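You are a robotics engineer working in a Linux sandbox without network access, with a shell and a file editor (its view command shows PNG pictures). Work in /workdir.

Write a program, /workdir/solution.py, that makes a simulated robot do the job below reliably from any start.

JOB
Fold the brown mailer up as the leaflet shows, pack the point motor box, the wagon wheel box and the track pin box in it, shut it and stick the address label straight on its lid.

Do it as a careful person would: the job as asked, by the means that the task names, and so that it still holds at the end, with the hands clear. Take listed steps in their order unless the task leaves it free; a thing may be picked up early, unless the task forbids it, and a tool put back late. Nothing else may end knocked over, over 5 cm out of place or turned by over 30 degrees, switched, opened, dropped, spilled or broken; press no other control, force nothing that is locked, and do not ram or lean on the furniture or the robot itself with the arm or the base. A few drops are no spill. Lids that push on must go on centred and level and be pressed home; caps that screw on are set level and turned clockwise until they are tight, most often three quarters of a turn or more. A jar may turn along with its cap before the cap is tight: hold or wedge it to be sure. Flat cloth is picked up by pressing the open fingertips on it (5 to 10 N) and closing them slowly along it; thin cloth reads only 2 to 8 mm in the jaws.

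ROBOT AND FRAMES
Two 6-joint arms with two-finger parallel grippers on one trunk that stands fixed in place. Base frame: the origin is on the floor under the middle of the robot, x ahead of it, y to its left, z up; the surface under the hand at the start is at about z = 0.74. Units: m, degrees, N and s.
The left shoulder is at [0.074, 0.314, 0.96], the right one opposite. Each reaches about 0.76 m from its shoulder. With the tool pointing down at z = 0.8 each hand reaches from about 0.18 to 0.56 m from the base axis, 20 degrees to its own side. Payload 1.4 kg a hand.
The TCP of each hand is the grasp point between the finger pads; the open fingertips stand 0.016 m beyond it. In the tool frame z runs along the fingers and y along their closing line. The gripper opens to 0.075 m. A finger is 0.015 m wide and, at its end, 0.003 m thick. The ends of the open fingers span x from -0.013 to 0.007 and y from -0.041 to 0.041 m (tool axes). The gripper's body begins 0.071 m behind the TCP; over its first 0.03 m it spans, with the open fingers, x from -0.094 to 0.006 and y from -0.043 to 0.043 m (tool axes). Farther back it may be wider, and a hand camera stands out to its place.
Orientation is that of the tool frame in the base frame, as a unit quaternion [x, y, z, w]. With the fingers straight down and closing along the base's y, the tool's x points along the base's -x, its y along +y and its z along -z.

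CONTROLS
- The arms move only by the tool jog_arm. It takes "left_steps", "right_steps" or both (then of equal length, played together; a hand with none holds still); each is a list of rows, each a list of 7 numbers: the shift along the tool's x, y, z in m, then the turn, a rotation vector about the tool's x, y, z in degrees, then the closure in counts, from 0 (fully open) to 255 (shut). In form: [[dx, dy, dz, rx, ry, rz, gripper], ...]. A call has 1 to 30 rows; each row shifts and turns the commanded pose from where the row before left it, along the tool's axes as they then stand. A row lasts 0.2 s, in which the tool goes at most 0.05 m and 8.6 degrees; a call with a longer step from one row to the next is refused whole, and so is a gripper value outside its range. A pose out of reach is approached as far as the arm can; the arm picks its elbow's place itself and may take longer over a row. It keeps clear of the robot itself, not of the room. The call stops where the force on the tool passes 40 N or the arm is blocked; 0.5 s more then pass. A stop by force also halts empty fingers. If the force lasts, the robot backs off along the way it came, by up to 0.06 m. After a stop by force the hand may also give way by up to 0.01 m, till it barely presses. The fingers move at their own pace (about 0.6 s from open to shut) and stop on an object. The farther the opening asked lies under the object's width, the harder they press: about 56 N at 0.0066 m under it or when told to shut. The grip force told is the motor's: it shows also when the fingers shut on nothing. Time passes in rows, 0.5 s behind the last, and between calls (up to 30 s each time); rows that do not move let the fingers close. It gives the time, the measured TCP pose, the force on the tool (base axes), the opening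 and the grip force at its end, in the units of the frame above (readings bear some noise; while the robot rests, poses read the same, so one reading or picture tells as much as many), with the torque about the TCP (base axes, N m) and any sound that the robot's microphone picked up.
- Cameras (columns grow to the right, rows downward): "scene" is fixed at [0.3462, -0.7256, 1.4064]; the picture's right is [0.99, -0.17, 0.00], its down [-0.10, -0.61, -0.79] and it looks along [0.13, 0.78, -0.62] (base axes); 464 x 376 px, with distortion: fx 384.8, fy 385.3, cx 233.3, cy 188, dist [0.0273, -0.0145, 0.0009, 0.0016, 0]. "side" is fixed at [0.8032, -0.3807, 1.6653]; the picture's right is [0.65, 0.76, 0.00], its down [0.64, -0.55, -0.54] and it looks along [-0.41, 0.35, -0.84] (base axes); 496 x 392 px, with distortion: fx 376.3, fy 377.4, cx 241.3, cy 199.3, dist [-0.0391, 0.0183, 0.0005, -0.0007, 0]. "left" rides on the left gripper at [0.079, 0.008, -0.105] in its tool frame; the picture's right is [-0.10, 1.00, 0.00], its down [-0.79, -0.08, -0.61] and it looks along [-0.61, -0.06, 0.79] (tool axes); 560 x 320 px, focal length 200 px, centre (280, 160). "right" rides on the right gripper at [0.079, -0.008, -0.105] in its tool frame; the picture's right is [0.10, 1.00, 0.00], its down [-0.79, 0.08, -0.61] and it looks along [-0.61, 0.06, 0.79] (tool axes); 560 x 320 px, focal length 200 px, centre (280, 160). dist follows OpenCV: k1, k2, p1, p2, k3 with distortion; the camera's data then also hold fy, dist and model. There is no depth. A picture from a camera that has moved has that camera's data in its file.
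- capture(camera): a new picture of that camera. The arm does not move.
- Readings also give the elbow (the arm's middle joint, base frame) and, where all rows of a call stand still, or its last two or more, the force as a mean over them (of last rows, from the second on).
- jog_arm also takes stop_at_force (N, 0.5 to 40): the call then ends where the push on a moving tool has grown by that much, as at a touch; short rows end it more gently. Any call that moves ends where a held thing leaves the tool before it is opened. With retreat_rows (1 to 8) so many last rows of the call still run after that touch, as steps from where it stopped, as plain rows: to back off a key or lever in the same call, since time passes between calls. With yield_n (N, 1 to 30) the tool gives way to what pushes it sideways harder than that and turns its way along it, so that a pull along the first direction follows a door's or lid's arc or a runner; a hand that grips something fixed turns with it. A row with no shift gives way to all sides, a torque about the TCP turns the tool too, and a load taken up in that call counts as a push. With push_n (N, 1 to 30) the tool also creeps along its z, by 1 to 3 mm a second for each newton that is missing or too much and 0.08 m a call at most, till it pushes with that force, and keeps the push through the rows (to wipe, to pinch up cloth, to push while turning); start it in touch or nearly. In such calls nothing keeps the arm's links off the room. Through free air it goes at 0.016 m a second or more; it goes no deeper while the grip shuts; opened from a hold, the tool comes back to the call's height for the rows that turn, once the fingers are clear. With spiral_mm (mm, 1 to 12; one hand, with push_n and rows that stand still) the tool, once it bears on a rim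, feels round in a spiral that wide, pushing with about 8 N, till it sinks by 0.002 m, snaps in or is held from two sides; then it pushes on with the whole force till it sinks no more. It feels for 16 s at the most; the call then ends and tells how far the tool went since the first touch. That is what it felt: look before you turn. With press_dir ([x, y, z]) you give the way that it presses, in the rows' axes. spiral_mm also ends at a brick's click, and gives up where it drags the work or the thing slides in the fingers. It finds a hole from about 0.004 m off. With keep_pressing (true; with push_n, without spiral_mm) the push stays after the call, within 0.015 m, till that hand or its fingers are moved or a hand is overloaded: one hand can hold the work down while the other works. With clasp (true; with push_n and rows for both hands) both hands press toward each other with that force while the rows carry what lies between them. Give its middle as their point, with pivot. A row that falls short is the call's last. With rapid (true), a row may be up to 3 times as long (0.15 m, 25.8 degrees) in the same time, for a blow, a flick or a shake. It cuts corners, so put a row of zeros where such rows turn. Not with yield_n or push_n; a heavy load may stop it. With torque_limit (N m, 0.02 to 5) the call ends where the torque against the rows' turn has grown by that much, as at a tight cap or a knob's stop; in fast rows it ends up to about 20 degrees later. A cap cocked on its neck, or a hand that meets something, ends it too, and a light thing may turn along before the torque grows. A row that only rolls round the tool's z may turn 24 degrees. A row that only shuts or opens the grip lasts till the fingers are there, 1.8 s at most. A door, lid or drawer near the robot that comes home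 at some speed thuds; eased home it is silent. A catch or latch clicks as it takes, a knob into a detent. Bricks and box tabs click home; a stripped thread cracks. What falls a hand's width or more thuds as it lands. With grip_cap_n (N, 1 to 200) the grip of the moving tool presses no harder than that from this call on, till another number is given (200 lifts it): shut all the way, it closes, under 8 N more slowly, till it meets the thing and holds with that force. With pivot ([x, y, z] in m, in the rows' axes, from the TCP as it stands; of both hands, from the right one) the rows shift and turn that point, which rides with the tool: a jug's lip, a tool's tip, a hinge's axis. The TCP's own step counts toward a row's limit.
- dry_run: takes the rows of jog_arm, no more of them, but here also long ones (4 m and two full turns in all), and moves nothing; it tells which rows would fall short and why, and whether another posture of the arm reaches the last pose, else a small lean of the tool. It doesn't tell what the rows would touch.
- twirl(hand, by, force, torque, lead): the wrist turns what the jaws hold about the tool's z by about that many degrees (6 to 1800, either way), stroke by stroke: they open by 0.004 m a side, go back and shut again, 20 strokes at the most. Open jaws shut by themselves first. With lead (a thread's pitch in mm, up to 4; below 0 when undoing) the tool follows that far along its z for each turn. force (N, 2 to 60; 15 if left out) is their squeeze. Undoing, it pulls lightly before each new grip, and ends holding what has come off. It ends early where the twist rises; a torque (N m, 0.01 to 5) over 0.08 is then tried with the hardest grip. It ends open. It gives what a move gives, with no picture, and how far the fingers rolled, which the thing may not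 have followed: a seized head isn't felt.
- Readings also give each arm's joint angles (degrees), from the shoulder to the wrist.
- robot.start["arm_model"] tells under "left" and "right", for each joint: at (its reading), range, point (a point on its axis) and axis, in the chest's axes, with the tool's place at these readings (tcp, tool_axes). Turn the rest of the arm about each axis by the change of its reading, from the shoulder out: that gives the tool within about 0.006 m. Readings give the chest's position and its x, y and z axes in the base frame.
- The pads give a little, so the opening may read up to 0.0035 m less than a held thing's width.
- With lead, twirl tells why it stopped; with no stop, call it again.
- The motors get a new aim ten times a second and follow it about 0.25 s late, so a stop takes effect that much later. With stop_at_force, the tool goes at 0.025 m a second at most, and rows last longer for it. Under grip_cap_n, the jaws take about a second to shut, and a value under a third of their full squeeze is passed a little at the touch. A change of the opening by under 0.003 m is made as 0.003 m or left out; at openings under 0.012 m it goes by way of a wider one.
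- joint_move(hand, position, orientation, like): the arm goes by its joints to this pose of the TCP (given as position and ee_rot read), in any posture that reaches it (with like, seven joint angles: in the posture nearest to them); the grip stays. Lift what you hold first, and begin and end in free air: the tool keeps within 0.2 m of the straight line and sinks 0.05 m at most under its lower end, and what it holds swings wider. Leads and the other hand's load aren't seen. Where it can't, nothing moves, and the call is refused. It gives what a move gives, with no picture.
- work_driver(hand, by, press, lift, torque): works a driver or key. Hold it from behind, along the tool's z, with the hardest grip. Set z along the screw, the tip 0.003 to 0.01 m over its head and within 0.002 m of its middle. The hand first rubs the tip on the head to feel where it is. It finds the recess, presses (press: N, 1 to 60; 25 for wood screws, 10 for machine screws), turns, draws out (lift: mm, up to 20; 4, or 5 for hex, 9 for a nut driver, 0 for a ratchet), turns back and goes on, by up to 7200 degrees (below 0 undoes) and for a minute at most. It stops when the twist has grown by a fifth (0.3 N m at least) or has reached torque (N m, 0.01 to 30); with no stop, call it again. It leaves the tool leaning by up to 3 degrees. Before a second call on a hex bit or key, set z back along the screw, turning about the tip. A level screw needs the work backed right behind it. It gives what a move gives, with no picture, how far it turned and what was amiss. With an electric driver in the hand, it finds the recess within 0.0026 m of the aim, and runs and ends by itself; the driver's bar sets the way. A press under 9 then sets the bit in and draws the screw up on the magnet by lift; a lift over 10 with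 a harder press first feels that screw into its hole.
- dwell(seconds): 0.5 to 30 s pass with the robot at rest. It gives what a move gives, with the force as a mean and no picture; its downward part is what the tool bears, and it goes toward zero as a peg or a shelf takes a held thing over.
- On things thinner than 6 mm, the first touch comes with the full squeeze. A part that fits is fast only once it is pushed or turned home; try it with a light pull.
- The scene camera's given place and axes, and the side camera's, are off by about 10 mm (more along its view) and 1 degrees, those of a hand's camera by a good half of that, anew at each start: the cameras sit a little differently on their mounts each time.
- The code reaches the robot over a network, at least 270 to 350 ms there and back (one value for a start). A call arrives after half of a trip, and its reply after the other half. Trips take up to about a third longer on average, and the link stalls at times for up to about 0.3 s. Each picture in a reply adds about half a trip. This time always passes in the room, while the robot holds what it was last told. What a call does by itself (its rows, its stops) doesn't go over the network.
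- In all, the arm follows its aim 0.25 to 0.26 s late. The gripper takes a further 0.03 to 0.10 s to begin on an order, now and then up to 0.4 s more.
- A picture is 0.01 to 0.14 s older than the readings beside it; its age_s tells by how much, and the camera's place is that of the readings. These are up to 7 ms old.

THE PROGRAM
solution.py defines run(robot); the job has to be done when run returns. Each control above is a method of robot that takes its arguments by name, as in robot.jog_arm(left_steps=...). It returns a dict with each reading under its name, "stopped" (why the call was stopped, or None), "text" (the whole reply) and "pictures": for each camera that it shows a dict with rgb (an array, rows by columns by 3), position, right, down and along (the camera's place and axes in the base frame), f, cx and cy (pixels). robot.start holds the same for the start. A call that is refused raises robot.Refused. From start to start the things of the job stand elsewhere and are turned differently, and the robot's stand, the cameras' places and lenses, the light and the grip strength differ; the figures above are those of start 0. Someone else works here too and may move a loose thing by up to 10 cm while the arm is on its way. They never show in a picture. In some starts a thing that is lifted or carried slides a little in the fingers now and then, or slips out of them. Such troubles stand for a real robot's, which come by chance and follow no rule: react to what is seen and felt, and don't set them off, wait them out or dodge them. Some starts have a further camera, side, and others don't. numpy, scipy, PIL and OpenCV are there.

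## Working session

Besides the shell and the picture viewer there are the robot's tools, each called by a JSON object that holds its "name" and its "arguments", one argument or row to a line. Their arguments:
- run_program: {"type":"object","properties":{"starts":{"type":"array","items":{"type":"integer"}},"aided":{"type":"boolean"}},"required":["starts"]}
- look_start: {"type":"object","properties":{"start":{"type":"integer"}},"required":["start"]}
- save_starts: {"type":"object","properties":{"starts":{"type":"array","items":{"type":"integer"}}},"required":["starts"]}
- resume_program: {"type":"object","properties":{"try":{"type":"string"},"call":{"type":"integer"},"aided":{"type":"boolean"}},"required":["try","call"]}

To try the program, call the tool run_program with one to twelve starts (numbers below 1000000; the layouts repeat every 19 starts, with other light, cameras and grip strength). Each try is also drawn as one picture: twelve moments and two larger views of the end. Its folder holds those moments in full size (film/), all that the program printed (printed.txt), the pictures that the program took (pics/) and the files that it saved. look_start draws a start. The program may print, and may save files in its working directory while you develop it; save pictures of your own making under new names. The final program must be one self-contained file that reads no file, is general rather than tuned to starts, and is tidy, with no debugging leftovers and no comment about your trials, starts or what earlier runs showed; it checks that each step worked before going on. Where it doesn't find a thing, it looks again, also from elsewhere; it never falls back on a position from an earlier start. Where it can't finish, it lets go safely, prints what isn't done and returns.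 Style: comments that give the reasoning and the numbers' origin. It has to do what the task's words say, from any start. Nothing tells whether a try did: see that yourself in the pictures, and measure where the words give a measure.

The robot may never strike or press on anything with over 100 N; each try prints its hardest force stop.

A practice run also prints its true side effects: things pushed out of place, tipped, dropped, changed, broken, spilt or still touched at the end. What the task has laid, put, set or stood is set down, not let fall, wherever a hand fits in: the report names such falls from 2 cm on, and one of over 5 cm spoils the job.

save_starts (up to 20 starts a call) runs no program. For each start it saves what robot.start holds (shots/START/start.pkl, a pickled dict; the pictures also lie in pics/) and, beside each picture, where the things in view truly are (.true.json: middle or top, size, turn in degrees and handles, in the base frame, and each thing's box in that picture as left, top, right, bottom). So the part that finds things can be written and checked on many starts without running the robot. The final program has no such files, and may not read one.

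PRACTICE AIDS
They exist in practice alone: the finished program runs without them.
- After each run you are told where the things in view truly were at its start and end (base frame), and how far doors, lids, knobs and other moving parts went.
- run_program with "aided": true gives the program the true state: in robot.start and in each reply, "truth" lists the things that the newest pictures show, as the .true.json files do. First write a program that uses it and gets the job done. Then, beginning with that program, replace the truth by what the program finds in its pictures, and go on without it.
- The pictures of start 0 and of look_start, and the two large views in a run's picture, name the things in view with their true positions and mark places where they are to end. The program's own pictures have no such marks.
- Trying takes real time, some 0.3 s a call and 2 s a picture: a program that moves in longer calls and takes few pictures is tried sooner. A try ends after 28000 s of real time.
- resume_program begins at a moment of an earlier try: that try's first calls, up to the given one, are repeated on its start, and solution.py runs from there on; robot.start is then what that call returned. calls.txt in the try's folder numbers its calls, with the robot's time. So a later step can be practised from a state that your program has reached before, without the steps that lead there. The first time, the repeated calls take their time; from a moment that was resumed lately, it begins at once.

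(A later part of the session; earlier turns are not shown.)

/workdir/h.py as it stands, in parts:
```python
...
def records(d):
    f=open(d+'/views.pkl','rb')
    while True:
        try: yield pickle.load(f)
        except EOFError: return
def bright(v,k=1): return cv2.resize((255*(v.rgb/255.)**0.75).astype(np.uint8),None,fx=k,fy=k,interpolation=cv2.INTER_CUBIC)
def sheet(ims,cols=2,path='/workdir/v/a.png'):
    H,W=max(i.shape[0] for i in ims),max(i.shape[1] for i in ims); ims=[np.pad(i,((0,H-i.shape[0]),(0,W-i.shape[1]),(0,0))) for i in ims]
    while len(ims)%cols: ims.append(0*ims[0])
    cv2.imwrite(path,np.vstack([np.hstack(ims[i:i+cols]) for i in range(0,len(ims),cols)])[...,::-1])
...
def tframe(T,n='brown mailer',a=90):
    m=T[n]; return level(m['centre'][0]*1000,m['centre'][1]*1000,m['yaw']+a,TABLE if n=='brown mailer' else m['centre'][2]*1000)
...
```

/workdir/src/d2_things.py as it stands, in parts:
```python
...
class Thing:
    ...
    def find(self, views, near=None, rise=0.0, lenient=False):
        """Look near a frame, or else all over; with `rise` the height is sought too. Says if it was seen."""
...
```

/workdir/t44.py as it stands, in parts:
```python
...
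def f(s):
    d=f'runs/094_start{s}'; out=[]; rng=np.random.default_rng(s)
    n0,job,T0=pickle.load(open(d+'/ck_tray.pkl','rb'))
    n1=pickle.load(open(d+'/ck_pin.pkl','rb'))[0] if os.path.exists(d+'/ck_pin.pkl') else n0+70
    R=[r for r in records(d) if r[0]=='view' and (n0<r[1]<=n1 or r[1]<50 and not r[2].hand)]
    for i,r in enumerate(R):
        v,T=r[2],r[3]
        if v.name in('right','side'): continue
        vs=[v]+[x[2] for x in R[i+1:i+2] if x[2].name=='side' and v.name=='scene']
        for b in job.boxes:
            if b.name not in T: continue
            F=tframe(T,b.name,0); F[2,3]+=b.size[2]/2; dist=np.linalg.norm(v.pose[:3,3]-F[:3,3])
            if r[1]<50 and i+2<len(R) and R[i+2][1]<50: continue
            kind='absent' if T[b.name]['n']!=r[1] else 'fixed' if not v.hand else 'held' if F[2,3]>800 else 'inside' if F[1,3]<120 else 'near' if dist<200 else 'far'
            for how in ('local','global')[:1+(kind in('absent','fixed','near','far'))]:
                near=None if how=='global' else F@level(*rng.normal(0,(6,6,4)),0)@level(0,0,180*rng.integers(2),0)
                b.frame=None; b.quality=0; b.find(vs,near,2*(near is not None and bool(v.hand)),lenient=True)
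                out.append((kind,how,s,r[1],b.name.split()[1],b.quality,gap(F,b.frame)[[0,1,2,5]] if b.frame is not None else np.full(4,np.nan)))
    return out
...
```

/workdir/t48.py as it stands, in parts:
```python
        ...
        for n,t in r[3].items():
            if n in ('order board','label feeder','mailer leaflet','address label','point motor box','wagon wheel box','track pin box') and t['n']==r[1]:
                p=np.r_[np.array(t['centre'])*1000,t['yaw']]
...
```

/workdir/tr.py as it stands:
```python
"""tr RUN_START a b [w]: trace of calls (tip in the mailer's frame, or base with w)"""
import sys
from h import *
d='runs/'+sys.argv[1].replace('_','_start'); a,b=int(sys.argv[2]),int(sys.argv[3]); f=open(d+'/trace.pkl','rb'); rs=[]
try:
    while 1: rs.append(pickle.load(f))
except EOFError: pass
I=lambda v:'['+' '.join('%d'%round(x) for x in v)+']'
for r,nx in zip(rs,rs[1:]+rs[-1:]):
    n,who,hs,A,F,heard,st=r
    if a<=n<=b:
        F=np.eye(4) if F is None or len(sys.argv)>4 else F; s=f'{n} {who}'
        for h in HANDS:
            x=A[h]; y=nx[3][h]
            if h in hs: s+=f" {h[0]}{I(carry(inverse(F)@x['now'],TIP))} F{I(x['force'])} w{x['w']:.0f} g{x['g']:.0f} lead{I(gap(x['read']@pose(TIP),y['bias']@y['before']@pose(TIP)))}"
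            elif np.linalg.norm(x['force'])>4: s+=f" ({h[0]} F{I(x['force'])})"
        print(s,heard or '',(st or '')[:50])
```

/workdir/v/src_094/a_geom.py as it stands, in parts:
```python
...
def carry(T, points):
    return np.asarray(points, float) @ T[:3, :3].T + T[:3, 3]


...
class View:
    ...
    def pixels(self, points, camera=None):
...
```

```bash
cd /workdir && python3 tr.py 094_49 809 862 w | grep -v -E 'settle|park' | cut -c1-125; echo; python3 tr.py 094_56 855 893 w | grep -v -E 'settle|park' | cut -c1-125
```

```text
811 travel:129 approach:164 r[384 -342 837] F[2 0 -1] w0 g43 lead[2 -2 3 0 0 0]  
813 approach:170 peel_label:46 r[385 -337 838] F[-1 -1 0] w0 g43 lead[1 -1 2 0 0 -1]  
816 touch:350 peel_label:47 r[383 -338 815] F[-4 2 7] w0 g43 lead[-4 1 -3 0 1 0]  
817 bear:344 touch:351 r[383 -338 815] F[0 0 1] w0 g43 lead[-4 1 -3 0 1 0]  
818 bear:344 touch:351 r[383 -339 815] F[1 1 1] w0 g43 lead[-4 1 -4 0 1 0]  
819 bear:344 touch:351 r[383 -338 815] F[-1 1 4] w0 g43 lead[-4 0 -4 0 1 0]  
820 peel_label:48 stick_label:114 r[326 -379 816] F[0 0 1] w32 g0 lead[1 0 0 0 0 0]  
823 peel_label:53 stick_label:114 r[343 -382 811] F[-1 1 1] w32 g0 lead[2 0 3 0 0 0]  
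826 grasp:383 peel_label:55 r[343 -381 814] F[-7 2 7] w4 g57 lead[1 0 1 0 0 0]  
827 peel_label:56 stick_label:114 r[304 -378 909] F[1 -1 0] w0 g40 lead[0 -1 2 0 0 0]  
831 let_go:247 insist:268 l[454 -7 835] F[-2 2 -1] w14 g0 lead[-1 2 -6 0 2 0]  
832 let_go:254 insist:268 l[451 -4 878] F[0 1 -1] w14 g0 lead[-1 4 -3 0 2 0]  
833 let_go:247 insist:268 r[303 -378 909] F[0 1 0] w14 g0 lead[1 0 1 0 0 0]  
834 let_go:254 insist:268 r[287 -378 951] F[0 0 -1] w14 g0 lead[1 0 1 0 0 0]  
837 travel:129 approach:164 r[486 -26 879] F[-4 -2 -2] w74 g0 lead[-5 -2 -3 0 0 0]  
839 approach:170 stick_label:120 r[482 -28 876] F[2 2 1] w74 g0 lead[-2 -1 0 0 -1 0]  
848 travel:129 approach:164 r[385 -339 839] F[1 0 1] w0 g44 lead[1 -1 1 0 0 0]  
850 approach:170 peel_label:46 r[385 -339 838] F[0 1 0] w0 g44 lead[1 1 2 0 0 1]  
852 touch:350 peel_label:47 r[383 -338 815] F[0 0 3] w0 g44 lead[-3 1 -3 1 1 0]  
853 peel_label:48 stick_label:114 r[328 -381 815] F[0 0 1] w32 g0 lead[-1 0 1 0 0 0]  
858 peel_label:53 stick_label:114 r[342 -381 812] F[0 0 0] w32 g0 lead[1 -1 1 0 0 -1]  
860 grasp:383 peel_label:55 r[353 -385 824] F[-4 1 5] w1 g57 lead[0 0 0 0 0 0]  stopped in row 1 (right hand): the force on t
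861 let_go:247 insist:268 r[356 -385 826] F[-2 1 3] w15 g0 lead[-3 0 -2 0 1 0]  
862 let_go:254 insist:268 r[353 -384 868] F[0 -1 -1] w15 g0 lead[3 -1 3 0 -1 0]  

857 travel:129 travel:125 l[321 370 948] F[2 0 1] w0 g45 lead[0 0 2 0 0 0]  
858 travel:129 approach:164 r[436 -274 841] F[-1 0 0] w0 g45 lead[2 -5 -1 0 0 -1]  
860 travel:129 approach:164 r[424 -272 839] F[2 1 -1] w0 g45 lead[2 -4 1 0 0 0]  
862 travel:129 approach:164 r[437 -275 840] F[0 0 1] w0 g45 lead[2 -4 0 0 0 0]  
864 let_go:247 insist:268 r[435 -271 839] F[0 0 0] w14 g0 lead[2 -4 1 0 0 0]  
865 let_go:254 insist:268 r[457 -268 875] F[0 0 -2] w14 g0 lead[4 -3 1 0 0 0]  
867 travel:129 approach:164 r[471 -25 876] F[2 1 -1] w75 g0 lead[6 -5 0 0 0 -1]  
869 approach:170 stick_label:120 r[471 -25 875] F[1 1 0] w75 g0 lead[6 -5 1 0 0 -1]  
878 travel:129 approach:164 r[433 -275 841] F[1 0 0] w0 g45 lead[4 -4 -1 0 -1 -1]  
880 approach:170 peel_label:46 r[425 -273 841] F[0 0 -1] w0 g45 lead[4 -3 -1 0 0 -1]  
884 touch:350 peel_label:47 r[429 -276 816] F[-1 0 4] w0 g46 lead[2 -1 -4 1 0 0]  
885 peel_label:48 stick_label:114 r[358 -288 816] F[1 0 1] w32 g0 lead[5 -3 -1 0 0 0]  
890 peel_label:53 stick_label:114 r[383 -307 813] F[-1 0 1] w32 g0 lead[5 -2 0 0 0 0]  
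892 grasp:383 peel_label:55 r[391 -309 824] F[-7 4 8] w0 g45 lead[0 0 0 0 0 0]  stopped in row 1 (right hand): the force on t
893 let_go:247 insist:268 r[392 -308 824] F[0 0 0] w14 g0 lead[-1 -1 0 0 0 0]  
```

```bash
cd /workdir && python3 pv.py 094_49:821r,856r,094_56:886r,094_51:886r,094_51:930r,094_52:786r 2 1.4 2>&1 | tail -2; cat pv.py | tail -12
```

```text
    ^^^^
ValueError: too many values to unpack (expected 2)
"""pv RUN_DIR:n1c,n2c+... [cols] [zoom]: first picture of that camera at or after each call"""
import sys
from h import *
View.__setstate__=lambda v,d:v.__dict__.update(d)
ims=[]
for spec in sys.argv[1].split('+'):
    d,ns=spec.split(':'); vs=[r[2] for r in records('runs/'+d.replace('_','_start')) if r[0]=='view']
    for n in ns.split(','):
        cam={'s':'scene','d':'side','l':'left','r':'right'}[n[-1]]; v=next((v for v in vs if v.n>=int(n[:-1]) and v.name==cam),None) or next((v for v in vs if v.n>=int(n[:-1])),vs[-1])
        if v.rgb.ndim<3: v.rgb=cv2.imdecode(v.rgb,1)
        im=bright(v,float(sys.argv[3]) if len(sys.argv)>3 else 1); im=im[::-1,::-1].copy() if v.hand else im; cv2.putText(im,f'{d} {v.n}',(5,15),0,.5,(0,0,255),1); ims.append(im)
sheet(ims,int(sys.argv[2]) if len(sys.argv)>2 else 3)
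--
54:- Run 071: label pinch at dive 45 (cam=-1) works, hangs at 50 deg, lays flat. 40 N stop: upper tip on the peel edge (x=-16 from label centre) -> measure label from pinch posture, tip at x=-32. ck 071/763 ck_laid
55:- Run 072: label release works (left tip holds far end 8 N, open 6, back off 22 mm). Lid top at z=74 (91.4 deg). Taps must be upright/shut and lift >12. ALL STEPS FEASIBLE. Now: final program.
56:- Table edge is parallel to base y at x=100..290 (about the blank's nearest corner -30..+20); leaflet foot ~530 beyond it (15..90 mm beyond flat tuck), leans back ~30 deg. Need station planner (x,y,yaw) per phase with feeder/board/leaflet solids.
```

```bash
cd /workdir && python3 pv.py 094_49:821r,855r+094_56:886r,859r+094_51:886r,930r 2 1.4
```

```text
(no output)
```

View /workdir/v/a.png

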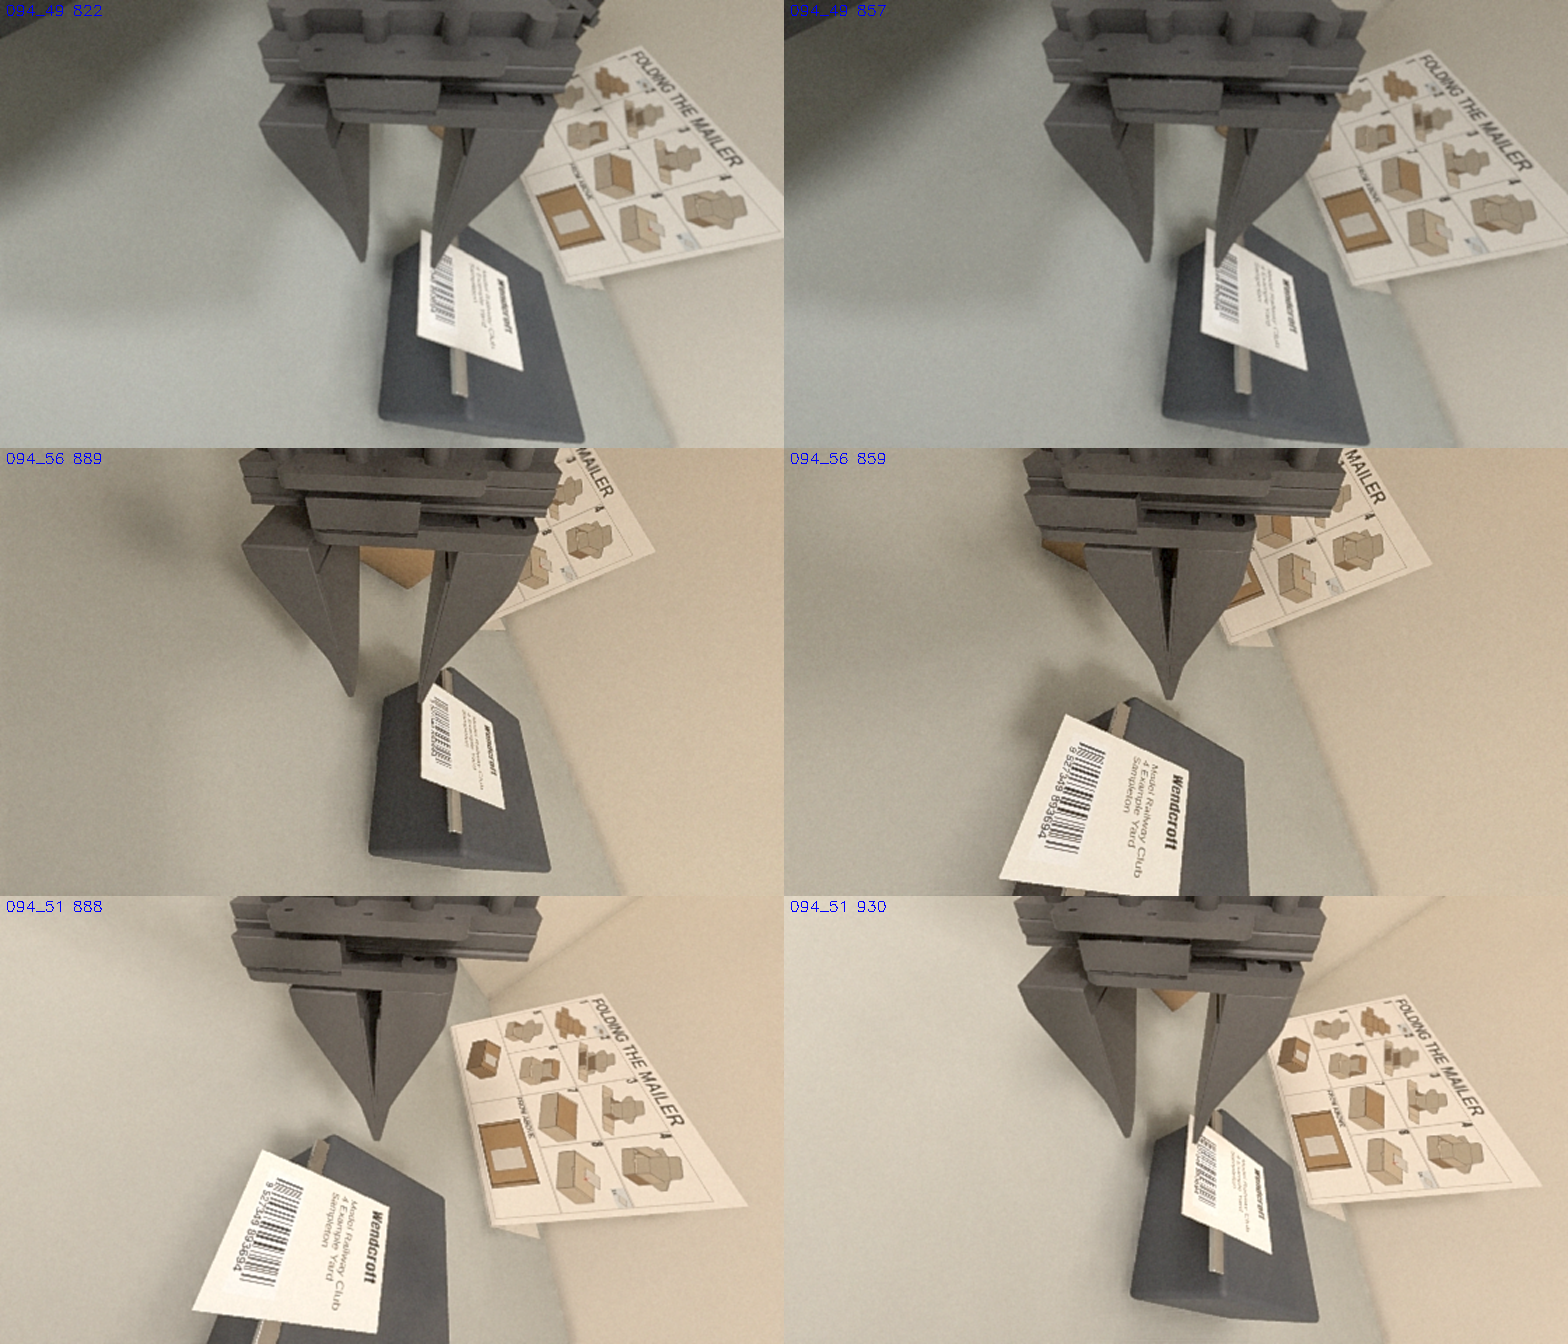

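```bash
cd /workdir && cat > t50.py <<'E'
from h import *
ims=[]
for s,ns in ((49,(822,857)),(56,(859,861,889)),(51,(888,)),(50,None),(52,None),(44,None)):
    d=f'runs/094_start{s}'; n0,job,T0=pickle.load(open(d+'/ck_shut.pkl','rb')); L=job.label
    vs=[r for r in records(d) if r[0]=='view' and r[1]>n0 and r[2].name=='right']
    for r in ([r for r in vs if r[1] in ns] if ns else vs[1:2]):
        v=r[2]; F=tframe(r[3],'address label',90); ok=L.find([v],L.frame); print(s,r[1],ok,round(L.quality,2),gap(F,L.frame)[[0,1,2,5]].round(1))
        k=3; im=bright(v,k); P=carry(L.frame,np.array([(-40,-30,0),(40,-30,0),(40,30,0),(-40,30,0)]))
        cv2.polylines(im,[((v.pixels(P)+.5)*k).astype(np.int32)],True,(255,0,0),1)
        cv2.polylines(im,[((v.pixels(carry(L.frame,np.array([(-16,-60,0),(102,-60,0),(102,60,0),(-16,60,0)])))+.5)*k).astype(np.int32)],True,(0,255,0),1)
        c=((v.pixels(carry(L.frame,np.array([(-10,0,0)])))[0]+.5)*k).astype(int); im=np.pad(im,((300,300),(300,300),(0,0)))[c[1]+100:c[1]+500,c[0]+100:c[0]+500][::-1,::-1].copy(); cv2.putText(im,f'{s} {r[1]}',(5,15),0,.5,(0,0,255),1); ims.append(im)
sheet(ims,3)
E
python3 t50.py
```

```text
49 822 True 0.94 [-6.9 -1.9  0.  -0.1]
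49 857 True 0.89 [ 4.6 -2.1  0.  -0.3]
56 859 True 0.89 [-6.4  3.1  0.   1.9]
56 861 True 0.62 [5.8 0.5 0.  0.6]
56 889 True 0.95 [-0.4  0.3  0.   1.7]
51 888 True 0.9 [-13.8  -1.2   0.    1.7]
50 842 True 0.85 [ 0.4 -6.8  0.  -0.3]
52 787 True 0.88 [-8.  -5.2  0.   0.2]
44 981 True 0.65 [ 1.1 -1.8  0.   0.4]
```

View /workdir/v/a.png

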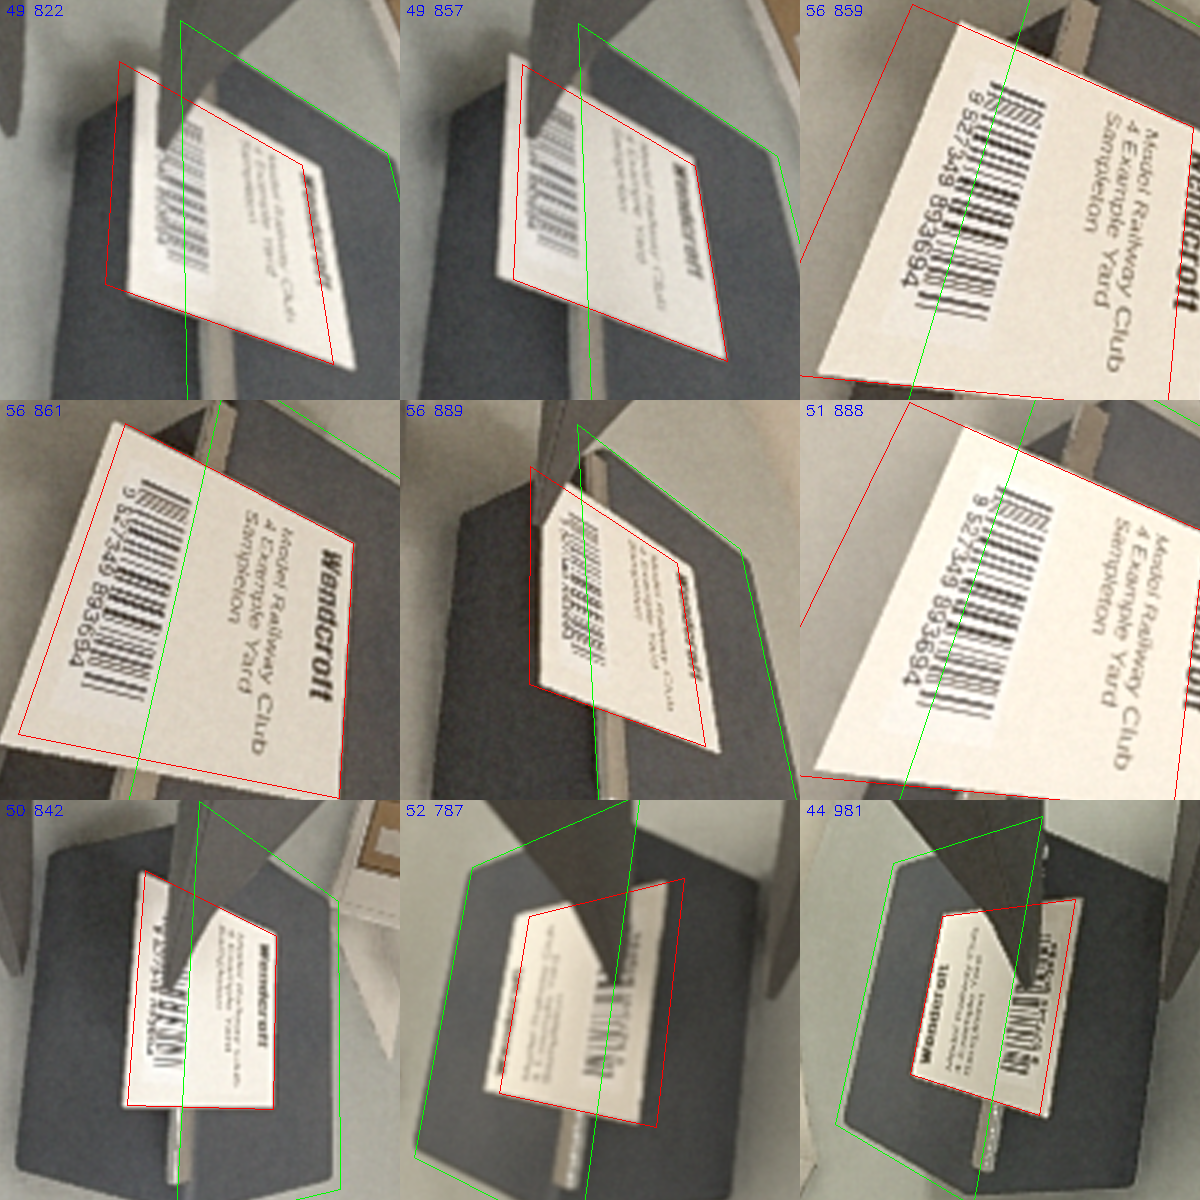

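```bash
cd /workdir; ls; wc -l src/*.py; cat src/k_label.py
```

```text
__pycache__
build
cal0.pkl
data.py
dev.py
dr.py
e1.py
ed.py
exp_front.py
fing.py
flat.py
h.py
kin.py
lay.py
lay2.py
lg
mk
mkc.py
ops.py
ov
pics
pv.py
runs
shots
show.sh
sl
solution.py
src
src_old
start0
t1.py
t10.py
t11.py
t12.py
t13.py
t14.py
t15.py
t16.py
t17.py
t18.py
t19.py
t2.py
t20.py
t21.py
t22.py
t23.py
t24.py
t25.py
t26.py
t27.py
t28.py
t29.py
t3.py
t30.py
t31.py
t32.py
t33.py
t34.py
t35.py
t36.py
t4.py
t40.py
t41.py
t42.py
t43.py
t44.py
t45.py
t46.py
t47.py
t48.py
t49.py
t5.py
t50.py
t6.py
t7.py
t8.py
t9.py
tools.py
tr.py
units.py
v
   210 src/a_geom.py
   400 src/b_arm.py
    58 src/c_mailer.py
   188 src/d2_things.py
   344 src/d_see.py
   112 src/e_room.py
   360 src/f_job.py
   355 src/g_tray.py
   235 src/h_sides.py
   122 src/i_pack.py
   212 src/j_close.py
   127 src/k_label.py
    21 src/l_run.py
  2744 total


# ---------------------------------------------------------------- the label

GRIP_X = -31.0      # where the fingertips take the label, from its middle: 9 mm in from its free end
PLACE = level(0, -20, 0, TOP)       # where the leaflet has it: upright, a little right of the lid's middle


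def label_key(frame, x, z, grip):
    """The right hand with its fingertips at (x, z) of a label's frame, diving steeply and skewed in the jaws' plane."""
    dive, skew, camera = grip
    return frame @ pose((x, 0, z), turn((0, dive, 0)) @ turn((0, 0, skew))) @ astride((0, 0, 0), (1, 0, 0), (0, camera, 0))


def on_feeder(job):
    """Whether the label is still seen on its feeder; one that hangs from the fingers is left out of the pictures."""
    label, arm = job.label, job.arms["right"]
    views = [job.rig.look(camera) for camera in ("right", *job.rig.fixed)]
    if arm.load:
        for view in views:
            cover(view, carry(arm.now() @ arm.load[1], arm.load[0].pieces[0]))
    seen = label.find(views, label.frame) or not arm.load and label.find(views)
    B_LOG("    feeder", 0, seen, label.quality * 100)
    return seen


def peel_label(job):
    """Pinch the label's free end and draw it up and off; returns the grip."""
    rig, label, arm = job.rig, job.label, job.arms["right"]
    job.spot(label, "right", fixed=True)

    def room(grip):
        return min(job.rating("right", [(label_key(frame, x, z, grip), job.mailer) for x, z in way], opening,
                              ("fingers label", *FINGERS_ON_CARD), 6, 8)
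                   for frame, way, opening in ((label.frame, ((-60, 5), (GRIP_X, 0), (-70, 95)), 20),
                                               (job.frame @ PLACE, ((-15, 60), (GRIP_X, 6), (-70, 20)), 6)))

    grips = [(dive, skew, camera) for skew in (0, 12, -12, 24, -24) for dive in (45, 52, 38) for camera in (-1, 1)]
    grip = max(grips, key=lambda grip: room(grip) - abs(grip[1]) / 8)
    B_LOG("    grip", round(room(grip)) - 9 * (grip != (45, 0, -1)), grip)

    def key(x, z, y=0):
        return label_key(label.frame @ pose((0, y, 0)), x, z, grip)

    # One camera judges height poorly, so the fingertips first feel the feeder's top beside the label.
    job.approach("right", lambda: key(0, 25, 45), 0, thing=label)
    rig.touch("right", key(0, 1.5, 45), force=4)
    rig.go("right", key(0, 20, 45), key(-60, 25), (key(-58, 0), 32), slack=12)
    rig.settle("right")
    job.spot(label, "right")
    if np.linalg.norm(gap(arm.now(), key(-58, 0))) > 15:
        raise Trouble("the feeder has been moved")
    rig.go("right", key(-50, -1.5), key(GRIP_X, -1.5), speed=40)
    rig.settle("right")
    rig.grasp("right", 0)
    rig.go("right", key(GRIP_X - 4, 12), key(-48, 35), key(-72, 95), speed=40, slack=20)
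    # It hangs from the fingers with its glue bare, and must touch nothing on its way.
    arm.load = Solid([block((GRIP_X - 10, 25), (-34, 34), (-75, 5))]), inverse(label_key(np.eye(4), GRIP_X, 0, grip))
    if on_feeder(job):
        raise Trouble("the fingers have missed it")
    return grip


def lay_label(job, grip):
    """The hanging far end touches first; the rest is laid down after it, and held while the fingers slide off the glue."""
    rig = job.rig

    def key(x, z):
        return label_key(job.frame @ PLACE, GRIP_X + x, z, grip)

    # The label hangs some 65 degrees steep from fingers that dive at 45; each degree more brings its end 1 mm nearer.
    lead = grip[0] - 34
    job.approach("right", lambda: key(0, 90), 0)
    job.arms["right"].load = None
    job.busy.add("right")
    rig.go("right", key(lead, 62), speed=40)
    rig.settle("right")
    rig.go("right", *(key(lead * share, z) for share, z in ((1, 42), (0.65, 30), (0.25, 16), (0, 6))), speed=40)
    job.hold("left", [(x, PLACE[1, 3]) for x in (22, 30)], 8, [key(0, 6), key(-21, 5)], z=TOP)
    rig.grasp("right", 6, may_stop=True)
    rig.go("right", key(-9, 5), key(-21, 5), speed=20)
    rig.go("right", key(-43, 20), speed=40)
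    job.busy.clear()
    job.lift("left")


def label_on_lid(job):
    """The label's frame if it is seen on the lid, where it is all that is not brown."""
    stuck = Thing("label", [lambda view: -brown(view)], slab_marks(80, 60, 0, (1, 3, 6)), job.label.solid.pieces, TOP, None, [0])
    views = [job.rig.look(camera) for camera in ("right", *job.rig.fixed)]
    return stuck.frame if stuck.find(views, job.frame @ PLACE) else None


def smooth_label(job):
    """Press it on from the end that sticks to the end that is free; the fingers do not slide, which would ruck it."""
    def key(x, z, pitch):
        return job.frame @ PLACE @ fork((x, 0, z), 0, pitch, 0, CORNER)

    pitch = job.feasible("right", [(p, [(key(x, 12, p), job.mailer) for x in (30, -30)]) for p in (10, 20, 30, 40)], 36)
    job.approach("right", lambda: key(30, 30, pitch), 36)
    job.rig.go("right", key(30, 6, pitch))
    job.rig.touch("right", key(30, 0, pitch), CORNER, 8)
    for before, x in ((30, 15), (15, 0), (0, -15), (-15, -30)):
        pressed = job.arms["right"].pressing(key(x, 0, pitch), -8 * UP)
        job.rig.go("right", key(before, 16, pitch), key(x, 16, pitch), key(x, 1, pitch), pressed, pressed, speed=50)
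    job.lift("right")


def stick_label(job):
    peeled = []

    def act():
        if not peeled or on_feeder(job):
            peeled.append(peel_label(job))
            lay_label(job, peeled[-1])
        smooth_label(job)

    def check():
        job.park("left")
        job.approach("right", lambda: job.frame @ PLACE @ tool((-10, 0, 60), (20, 0)), OPEN)
        place = label_on_lid(job)
        B_LOG("    label", 0, place is not None and gap(job.frame @ PLACE, place))
        return place is not None

    job.insist("sticking the label on", act, check)
    job.park()
    B_MARK(job, "stuck")
```

```bash
cd /workdir; cat src/d2_things.py; cat t50.py
```

```text
# ---------------------------------------------------------------- seeing the other things

def marks(points, facing, weight):
    """Rows of a template: a point, the side that it is seen from, and how far the thing's look is expected there."""
    points = np.reshape(points, (-1, 3))
    return np.c_[points, np.broadcast_to(facing, points.shape), np.broadcast_to(weight, len(points))]


def slab_marks(length, width, height, depths, middle=0.0):
    """Template of a block whose top is at z = 0: points just inside and outside its outline, at several depths."""
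    rows = []
    for out, half, span in (((1, 0, 0), length, width), ((-1, 0, 0), length, width),
                            ((0, 1, 0), width, length), ((0, -1, 0), width, length)):
        out = np.array(out, float)
        edge = out * half / 2 + np.outer(np.linspace(-0.42, 0.42, 7), np.cross(UP, out) * span) + (middle, 0, 0)
        for d in depths:
            # The outline runs along the foot of a side that faces the camera, and along the top of the others.
            rows += [marks(edge - d * out, UP, 1), marks(edge + d * out, -out, -1),
                     marks(edge + d * out - height * UP, out, -1), marks(edge - (height - min(d, height / 2)) * UP, out, 1)]
    return np.vstack(rows)


def masked(view, mailer, panels):
    """The view with these panels of the mailer counted as hidden."""
    view = copy(view)
    view.hidden = view.hidden.copy()
    for name in panels:
        cover(view, carry(mailer.panel(name), SLABS[name].pieces[0]))
    return view


def ramp(x, width):
    return np.clip(x / width, -1, 1).astype(np.float32)


def brown(view):
    """Card is 0.46 redder than blue by the table's measure, the board 0.3; the dark and the boxes are left out."""
    return ramp(np.minimum.reduce([view.red - view.blue - 0.2, 0.6 - view.red, view.light + 1.6]), 0.12)


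def white(view):
    """The label is the brightest thing near it; the table has over 0.7 of its light, its feeder under 0.45."""
    brightest = cv2.dilate(view.light, np.ones((161 if view.hand else 61,) * 2, np.uint8))
    return ramp(np.exp(view.light - brightest) - 0.56, 0.14)


class Thing:
    """A thing that is found by its look; its frame lies in the middle of its top unless said otherwise."""

    def __init__(self, name, looks, template, solid, top, region, yaws, size=None, rough=None):
        """The template's marks hug the edges; the rough one's, if there is one, lie well inside the faces.

        Each of the looks turns a view into a picture of likeness, -1 to 1, and has its own column of weights.
        """
        self.name, self.looks, self.template, self.solid, self.size = name, looks, template, Solid(solid), size
        self.top, self.region, self.yaws, self.frame = top, region, yaws, None
        self.rough, self.least = (template, 0.4) if rough is None else (rough, 0.58)    # the share that must agree

    def agreement(self, views, images, places, template):
        """For places (x, y, yaw, z): how much more speaks for each than for a chance likeness, and how much was in sight."""
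        c, s = cosd(places[:, 2:3]), sind(places[:, 2:3])
        X, facing = (np.stack([c * x - s * y, s * x + c * y, z + 0 * c], -1) for x, y, z in (template.T[:3], template.T[3:6]))
        X += places[:, None, [0, 1, 3]]
        score, support = np.zeros((2, len(places)))
        for view, image in zip(views, images):
            uv = view.pixels(X)
            seen = view.shows(uv) & (view.depth(X) > 25) & (((view.pose[:3, 3] - X) * facing).sum(-1) > 0)
            seen = seen * np.minimum(view.f[0] / np.maximum(view.depth(X), 25), 1.2) ** 2     # a near view tells more
            for look, weights in zip(image, template.T[6:]):
                score += (seen * view.sample(uv, look)) @ weights
                support += seen @ abs(weights)
        return score - 0.6 * self.least * support, support

    def climb(self, views, images, template, place, steps, rounds):
        """Step to the best neighbouring place, with steps that halve whenever none is better."""
        moves = np.unique(np.stack(np.meshgrid(*[(-1, 0, 1)] * 4), -1).reshape(-1, 4) * steps, axis=0)
        for _ in range(4 * rounds):
            score, support = self.agreement(views, images, place + moves, template)
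            best = score.argmax()
            place = place + moves[best]
            if not moves[best].any():
                moves, rounds = moves / 2, rounds - 1
                if not rounds:
                    break
        return score[best], place

    def images(self, views):
        return [[look(view) for look in self.looks] for view in views]

    def places(self, views):
        """The likeliest frames in the thing's whole region."""
        images = self.images(views)
        x0, x1, y0, y1 = self.region
        spots = block(range(x0, x1, 10), range(y0, y1, 10), [0]) @ np.eye(3, 4) + (0, 0, 0, self.top)
        if self.size:       # where nothing of the right look is near, there is no need to try
            ring = marks(block((-14, 0, 14), (-14, 0, 14), [0]), UP, 1)
            score, support = self.agreement(views, images, spots, ring)
            spots = spots[score > -0.85 * support]
        places = (spots[::1 if self.size else 3, None] + np.outer(self.yaws, (0, 0, 1, 0))).reshape(-1, 4)
        few = self.rough[::1 + len(self.rough) // 70]
        score = np.concatenate([[]] + [self.agreement(views, images, places[i:i + 3000], few)[0] for i in range(0, len(places), 3000)])
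        seeds = []
        for place in places[np.argsort(-score)[:400]]:
            if len(seeds) < 8 and all(np.linalg.norm(place - seed) > 22 for seed in seeds):
                seeds.append(place)
        return [level(*seed) for seed in seeds]

    def find(self, views, near=None, rise=0.0, lenient=False):
        """Look near a frame, or else all over; with `rise` the height is sought too. Says if it was seen."""
        images = self.images(views)

        def best(frames):
            tries = [self.climb(views, images, self.rough, np.r_[T[:2, 3], yaw_of(T), T[2, 3]], (6, 6, 6, 0), 2) for T in frames]
            return max(tries, key=lambda t: t[0])[1]

        frames = self.places(views) if near is None else [near]
        if not frames:
            return False
        places = [best(frames)]
        if max(self.yaws) > 180:    # a box's coloured side is easily taken for the stripe on its top
            places = [best(level(*places[0]) @ level(x, y, yaw, 0) for x, y in ((0, 0), (0, 14), (0, -14), (0, 28), (0, -28), (28, 0), (-28, 0)))
                      for yaw in (0, 180)]
        place = max((self.climb(views, images, self.template, place, (3, 3, 3, rise), 5) for place in places), key=lambda t: t[0])[1]
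        (score,), (support,) = self.agreement(views, images, place[None], self.rough)
        points = carry(level(*place), self.rough[:, :3])
        in_sight = np.any([view.sees(points) for view in views], axis=0).mean()
        self.quality = (score + 0.6 * self.least * support) / max(support, 0.05 * abs(self.rough[:, 6:]).sum()) * min(in_sight / 0.55, 1)
        seen = self.quality > self.least - 0.1 * lenient
        if seen:
            self.frame = level(*place)
        return seen


def pale(view):
    """The boxes' printed band is at most 0.2 redder than blue by the table's measure, their board 0.36."""
    return ramp(np.minimum(0.26 - view.red + view.blue, (view.light + 0.9) / 3), 0.1)


def box(name, size, colour):
    """A box has one colour, but for a pale band along its top, from 7 to 60 per cent of its width."""
    length, width, height = size
    stripes = [block(np.linspace(-0.4, 0.4, 7) * length, np.multiply(across, width), [0]) for across in ((-0.35, 0.03), (0.16, 0.42))]
    template = np.r_[slab_marks(*size, (1, 3, 7)), marks(np.vstack(stripes), UP, 1)]
    template = np.c_[template, -0.4 * (template[:, 6] < 0)]
    across = np.where(template[:, 5] > 0, template[:, 1] / width, 1)
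    template[across < 0.1, 6:] = -0.5, 1
    return Thing(name, [colour, pale], template[across > -0.42], [block((-length / 2, length / 2), (-width / 2, width / 2), (-height, 0))],
                 TABLE + BOARD + height, (150, 830, -330, 660), range(0, 360, 20), size)


BOARD = 6.0         # thickness of the board that the boxes lie on
FEEDER = 75.0       # height of the label's feeder


def other_things():
    """The boxes, largest first, the label on its feeder, the board and the leaflet; measures are from pictures."""
    boxes = [box("point motor box", (85, 50, 17), lambda v: ramp(np.minimum(-0.07 - v.red, 0.3 - abs(v.blue)), 0.08)),
             box("wagon wheel box", (75, 45, 16), lambda v: ramp(np.minimum.reduce([-0.32 - v.blue - v.red, 0.45 - v.red, v.light + 1]), 0.2)),
             box("track pin box", (60, 40, 16), lambda v: ramp(v.red + 0.3 * v.blue - 0.4, 0.25))]
    # The white label's last 24 mm stand out over the near edge of the dark feeder.
    label, feeder = slab_marks(80, 60, 0, (0.7, 2, 6)), slab_marks(118, 120, FEEDER, (8,), 43) * (1, 1, 1, 1, 1, 1, -0.7)
    label = np.r_[label[(label[:, 0] > -8) & ((label[:, 6] < 0) | (label[:, 5] > 0))], feeder[(feeder[:, 0] > 0) | (feeder[:, 2] < -9)],
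                  marks(block((55, 75), (-40, -20, 0, 20, 40), [0]), UP, -3)]
    faces = np.r_[marks(block((-2, 14, 30), (-20, 0, 20), [0]), UP, 3), marks(block((0, 25), (-45, 45), [0]), UP, -3),
                  marks(block((55, 85), (-45, 0, 45), [0]), UP, -2), marks(block((-28,), (-20, 0, 20), [0]), UP, 1),
                  slab_marks(118, 120, FEEDER, (14,), 43).reshape(16, 7, 7)[np.arange(16) % 4 > 0, 1::2].reshape(-1, 7) * (1, 1, 1, 1, 1, 1, -1)]
    label = Thing("label", [white], label,
                  [block((-16, 102), (-60, 60), (-FEEDER, 0)), block((-41, 0), (-31, 31), (-2, 1))],
                  TABLE + FEEDER, (230, 680, -620, -120), range(-50, 51, 10), (80, 60, 0), faces)
    board = Thing("board", [lambda v: ramp(np.maximum(v.red - v.blue - 0.15, -0.15 - v.red), 0.1)], slab_marks(110, 240, BOARD, (3, 10)),
                  [block((-55, 55), (-120, 120), (-BOARD, 0))], TABLE + BOARD, (200, 780, 130, 600), range(0, 180, 10), (110, 240, BOARD))
    # The leaflet's frame is the middle of its foot; it leans at 60 degrees and has ten dark pictures in three rows.
    slope = turn((0, -60, 0))
    pictures = np.r_[block((140, 225), (-153, -52, 52, 153), [0]), block([55], (-85, 102), [0]), block([55], (-145, 80), [0])]
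    paper = np.r_[block((188, 115), (-195, -98, 4, 104, 200), [0]), block((20, 55), (-190, -20, 25, 185), [0])]
    sheet = np.r_[marks(pictures @ slope.T, slope[:, 2], -1.5), marks(paper @ slope.T, slope[:, 2], 1)]
    leaflet = Thing("leaflet", [lambda v: ramp(v.light - cv2.blur(v.light, (41, 41)), 0.15)], sheet,
                    [np.r_[block((0, 165), (-212, 212), [0]), block([155], (-212, 212), [268])]], TABLE, (540, 950, -250, 250), range(-30, 31, 6))
    return boxes, label, board, leaflet


def mailer_thing(mailer):
    """The mailer in its present shape as a thing to look for: it is brown all over."""
    flat = block(range(-120, 310, 16), range(-232, 240, 16), [CARD])
    points = np.vstack([carry(T, flat[covers(name, flat[:, :2])]) for name, T in unfold(mailer.angles).items()])
    return Thing("mailer", [brown], marks(points, UP, 1), SLABS["floor"].pieces, TABLE, (180, 600, -250, 250), range(-45, 46, 5), (1, 1, 1))
from h import *
ims=[]
for s,ns in ((49,(822,857)),(56,(859,861,889)),(51,(888,)),(50,None),(52,None),(44,None)):
    d=f'runs/094_start{s}'; n0,job,T0=pickle.load(open(d+'/ck_shut.pkl','rb')); L=job.label
    vs=[r for r in records(d) if r[0]=='view' and r[1]>n0 and r[2].name=='right']
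    for r in ([r for r in vs if r[1] in ns] if ns else vs[1:2]):
        v=r[2]; F=tframe(r[3],'address label',90); ok=L.find([v],L.frame); print(s,r[1],ok,round(L.quality,2),gap(F,L.frame)[[0,1,2,5]].round(1))
        k=3; im=bright(v,k); P=carry(L.frame,np.array([(-40,-30,0),(40,-30,0),(40,30,0),(-40,30,0)]))
        cv2.polylines(im,[((v.pixels(P)+.5)*k).astype(np.int32)],True,(255,0,0),1)
        cv2.polylines(im,[((v.pixels(carry(L.frame,np.array([(-16,-60,0),(102,-60,0),(102,60,0),(-16,60,0)])))+.5)*k).astype(np.int32)],True,(0,255,0),1)
        c=((v.pixels(carry(L.frame,np.array([(-10,0,0)])))[0]+.5)*k).astype(int); im=np.pad(im,((300,300),(300,300),(0,0)))[c[1]+100:c[1]+500,c[0]+100:c[0]+500][::-1,::-1].copy(); cv2.putText(im,f'{s} {r[1]}',(5,15),0,.5,(0,0,255),1); ims.append(im)
sheet(ims,3)
```

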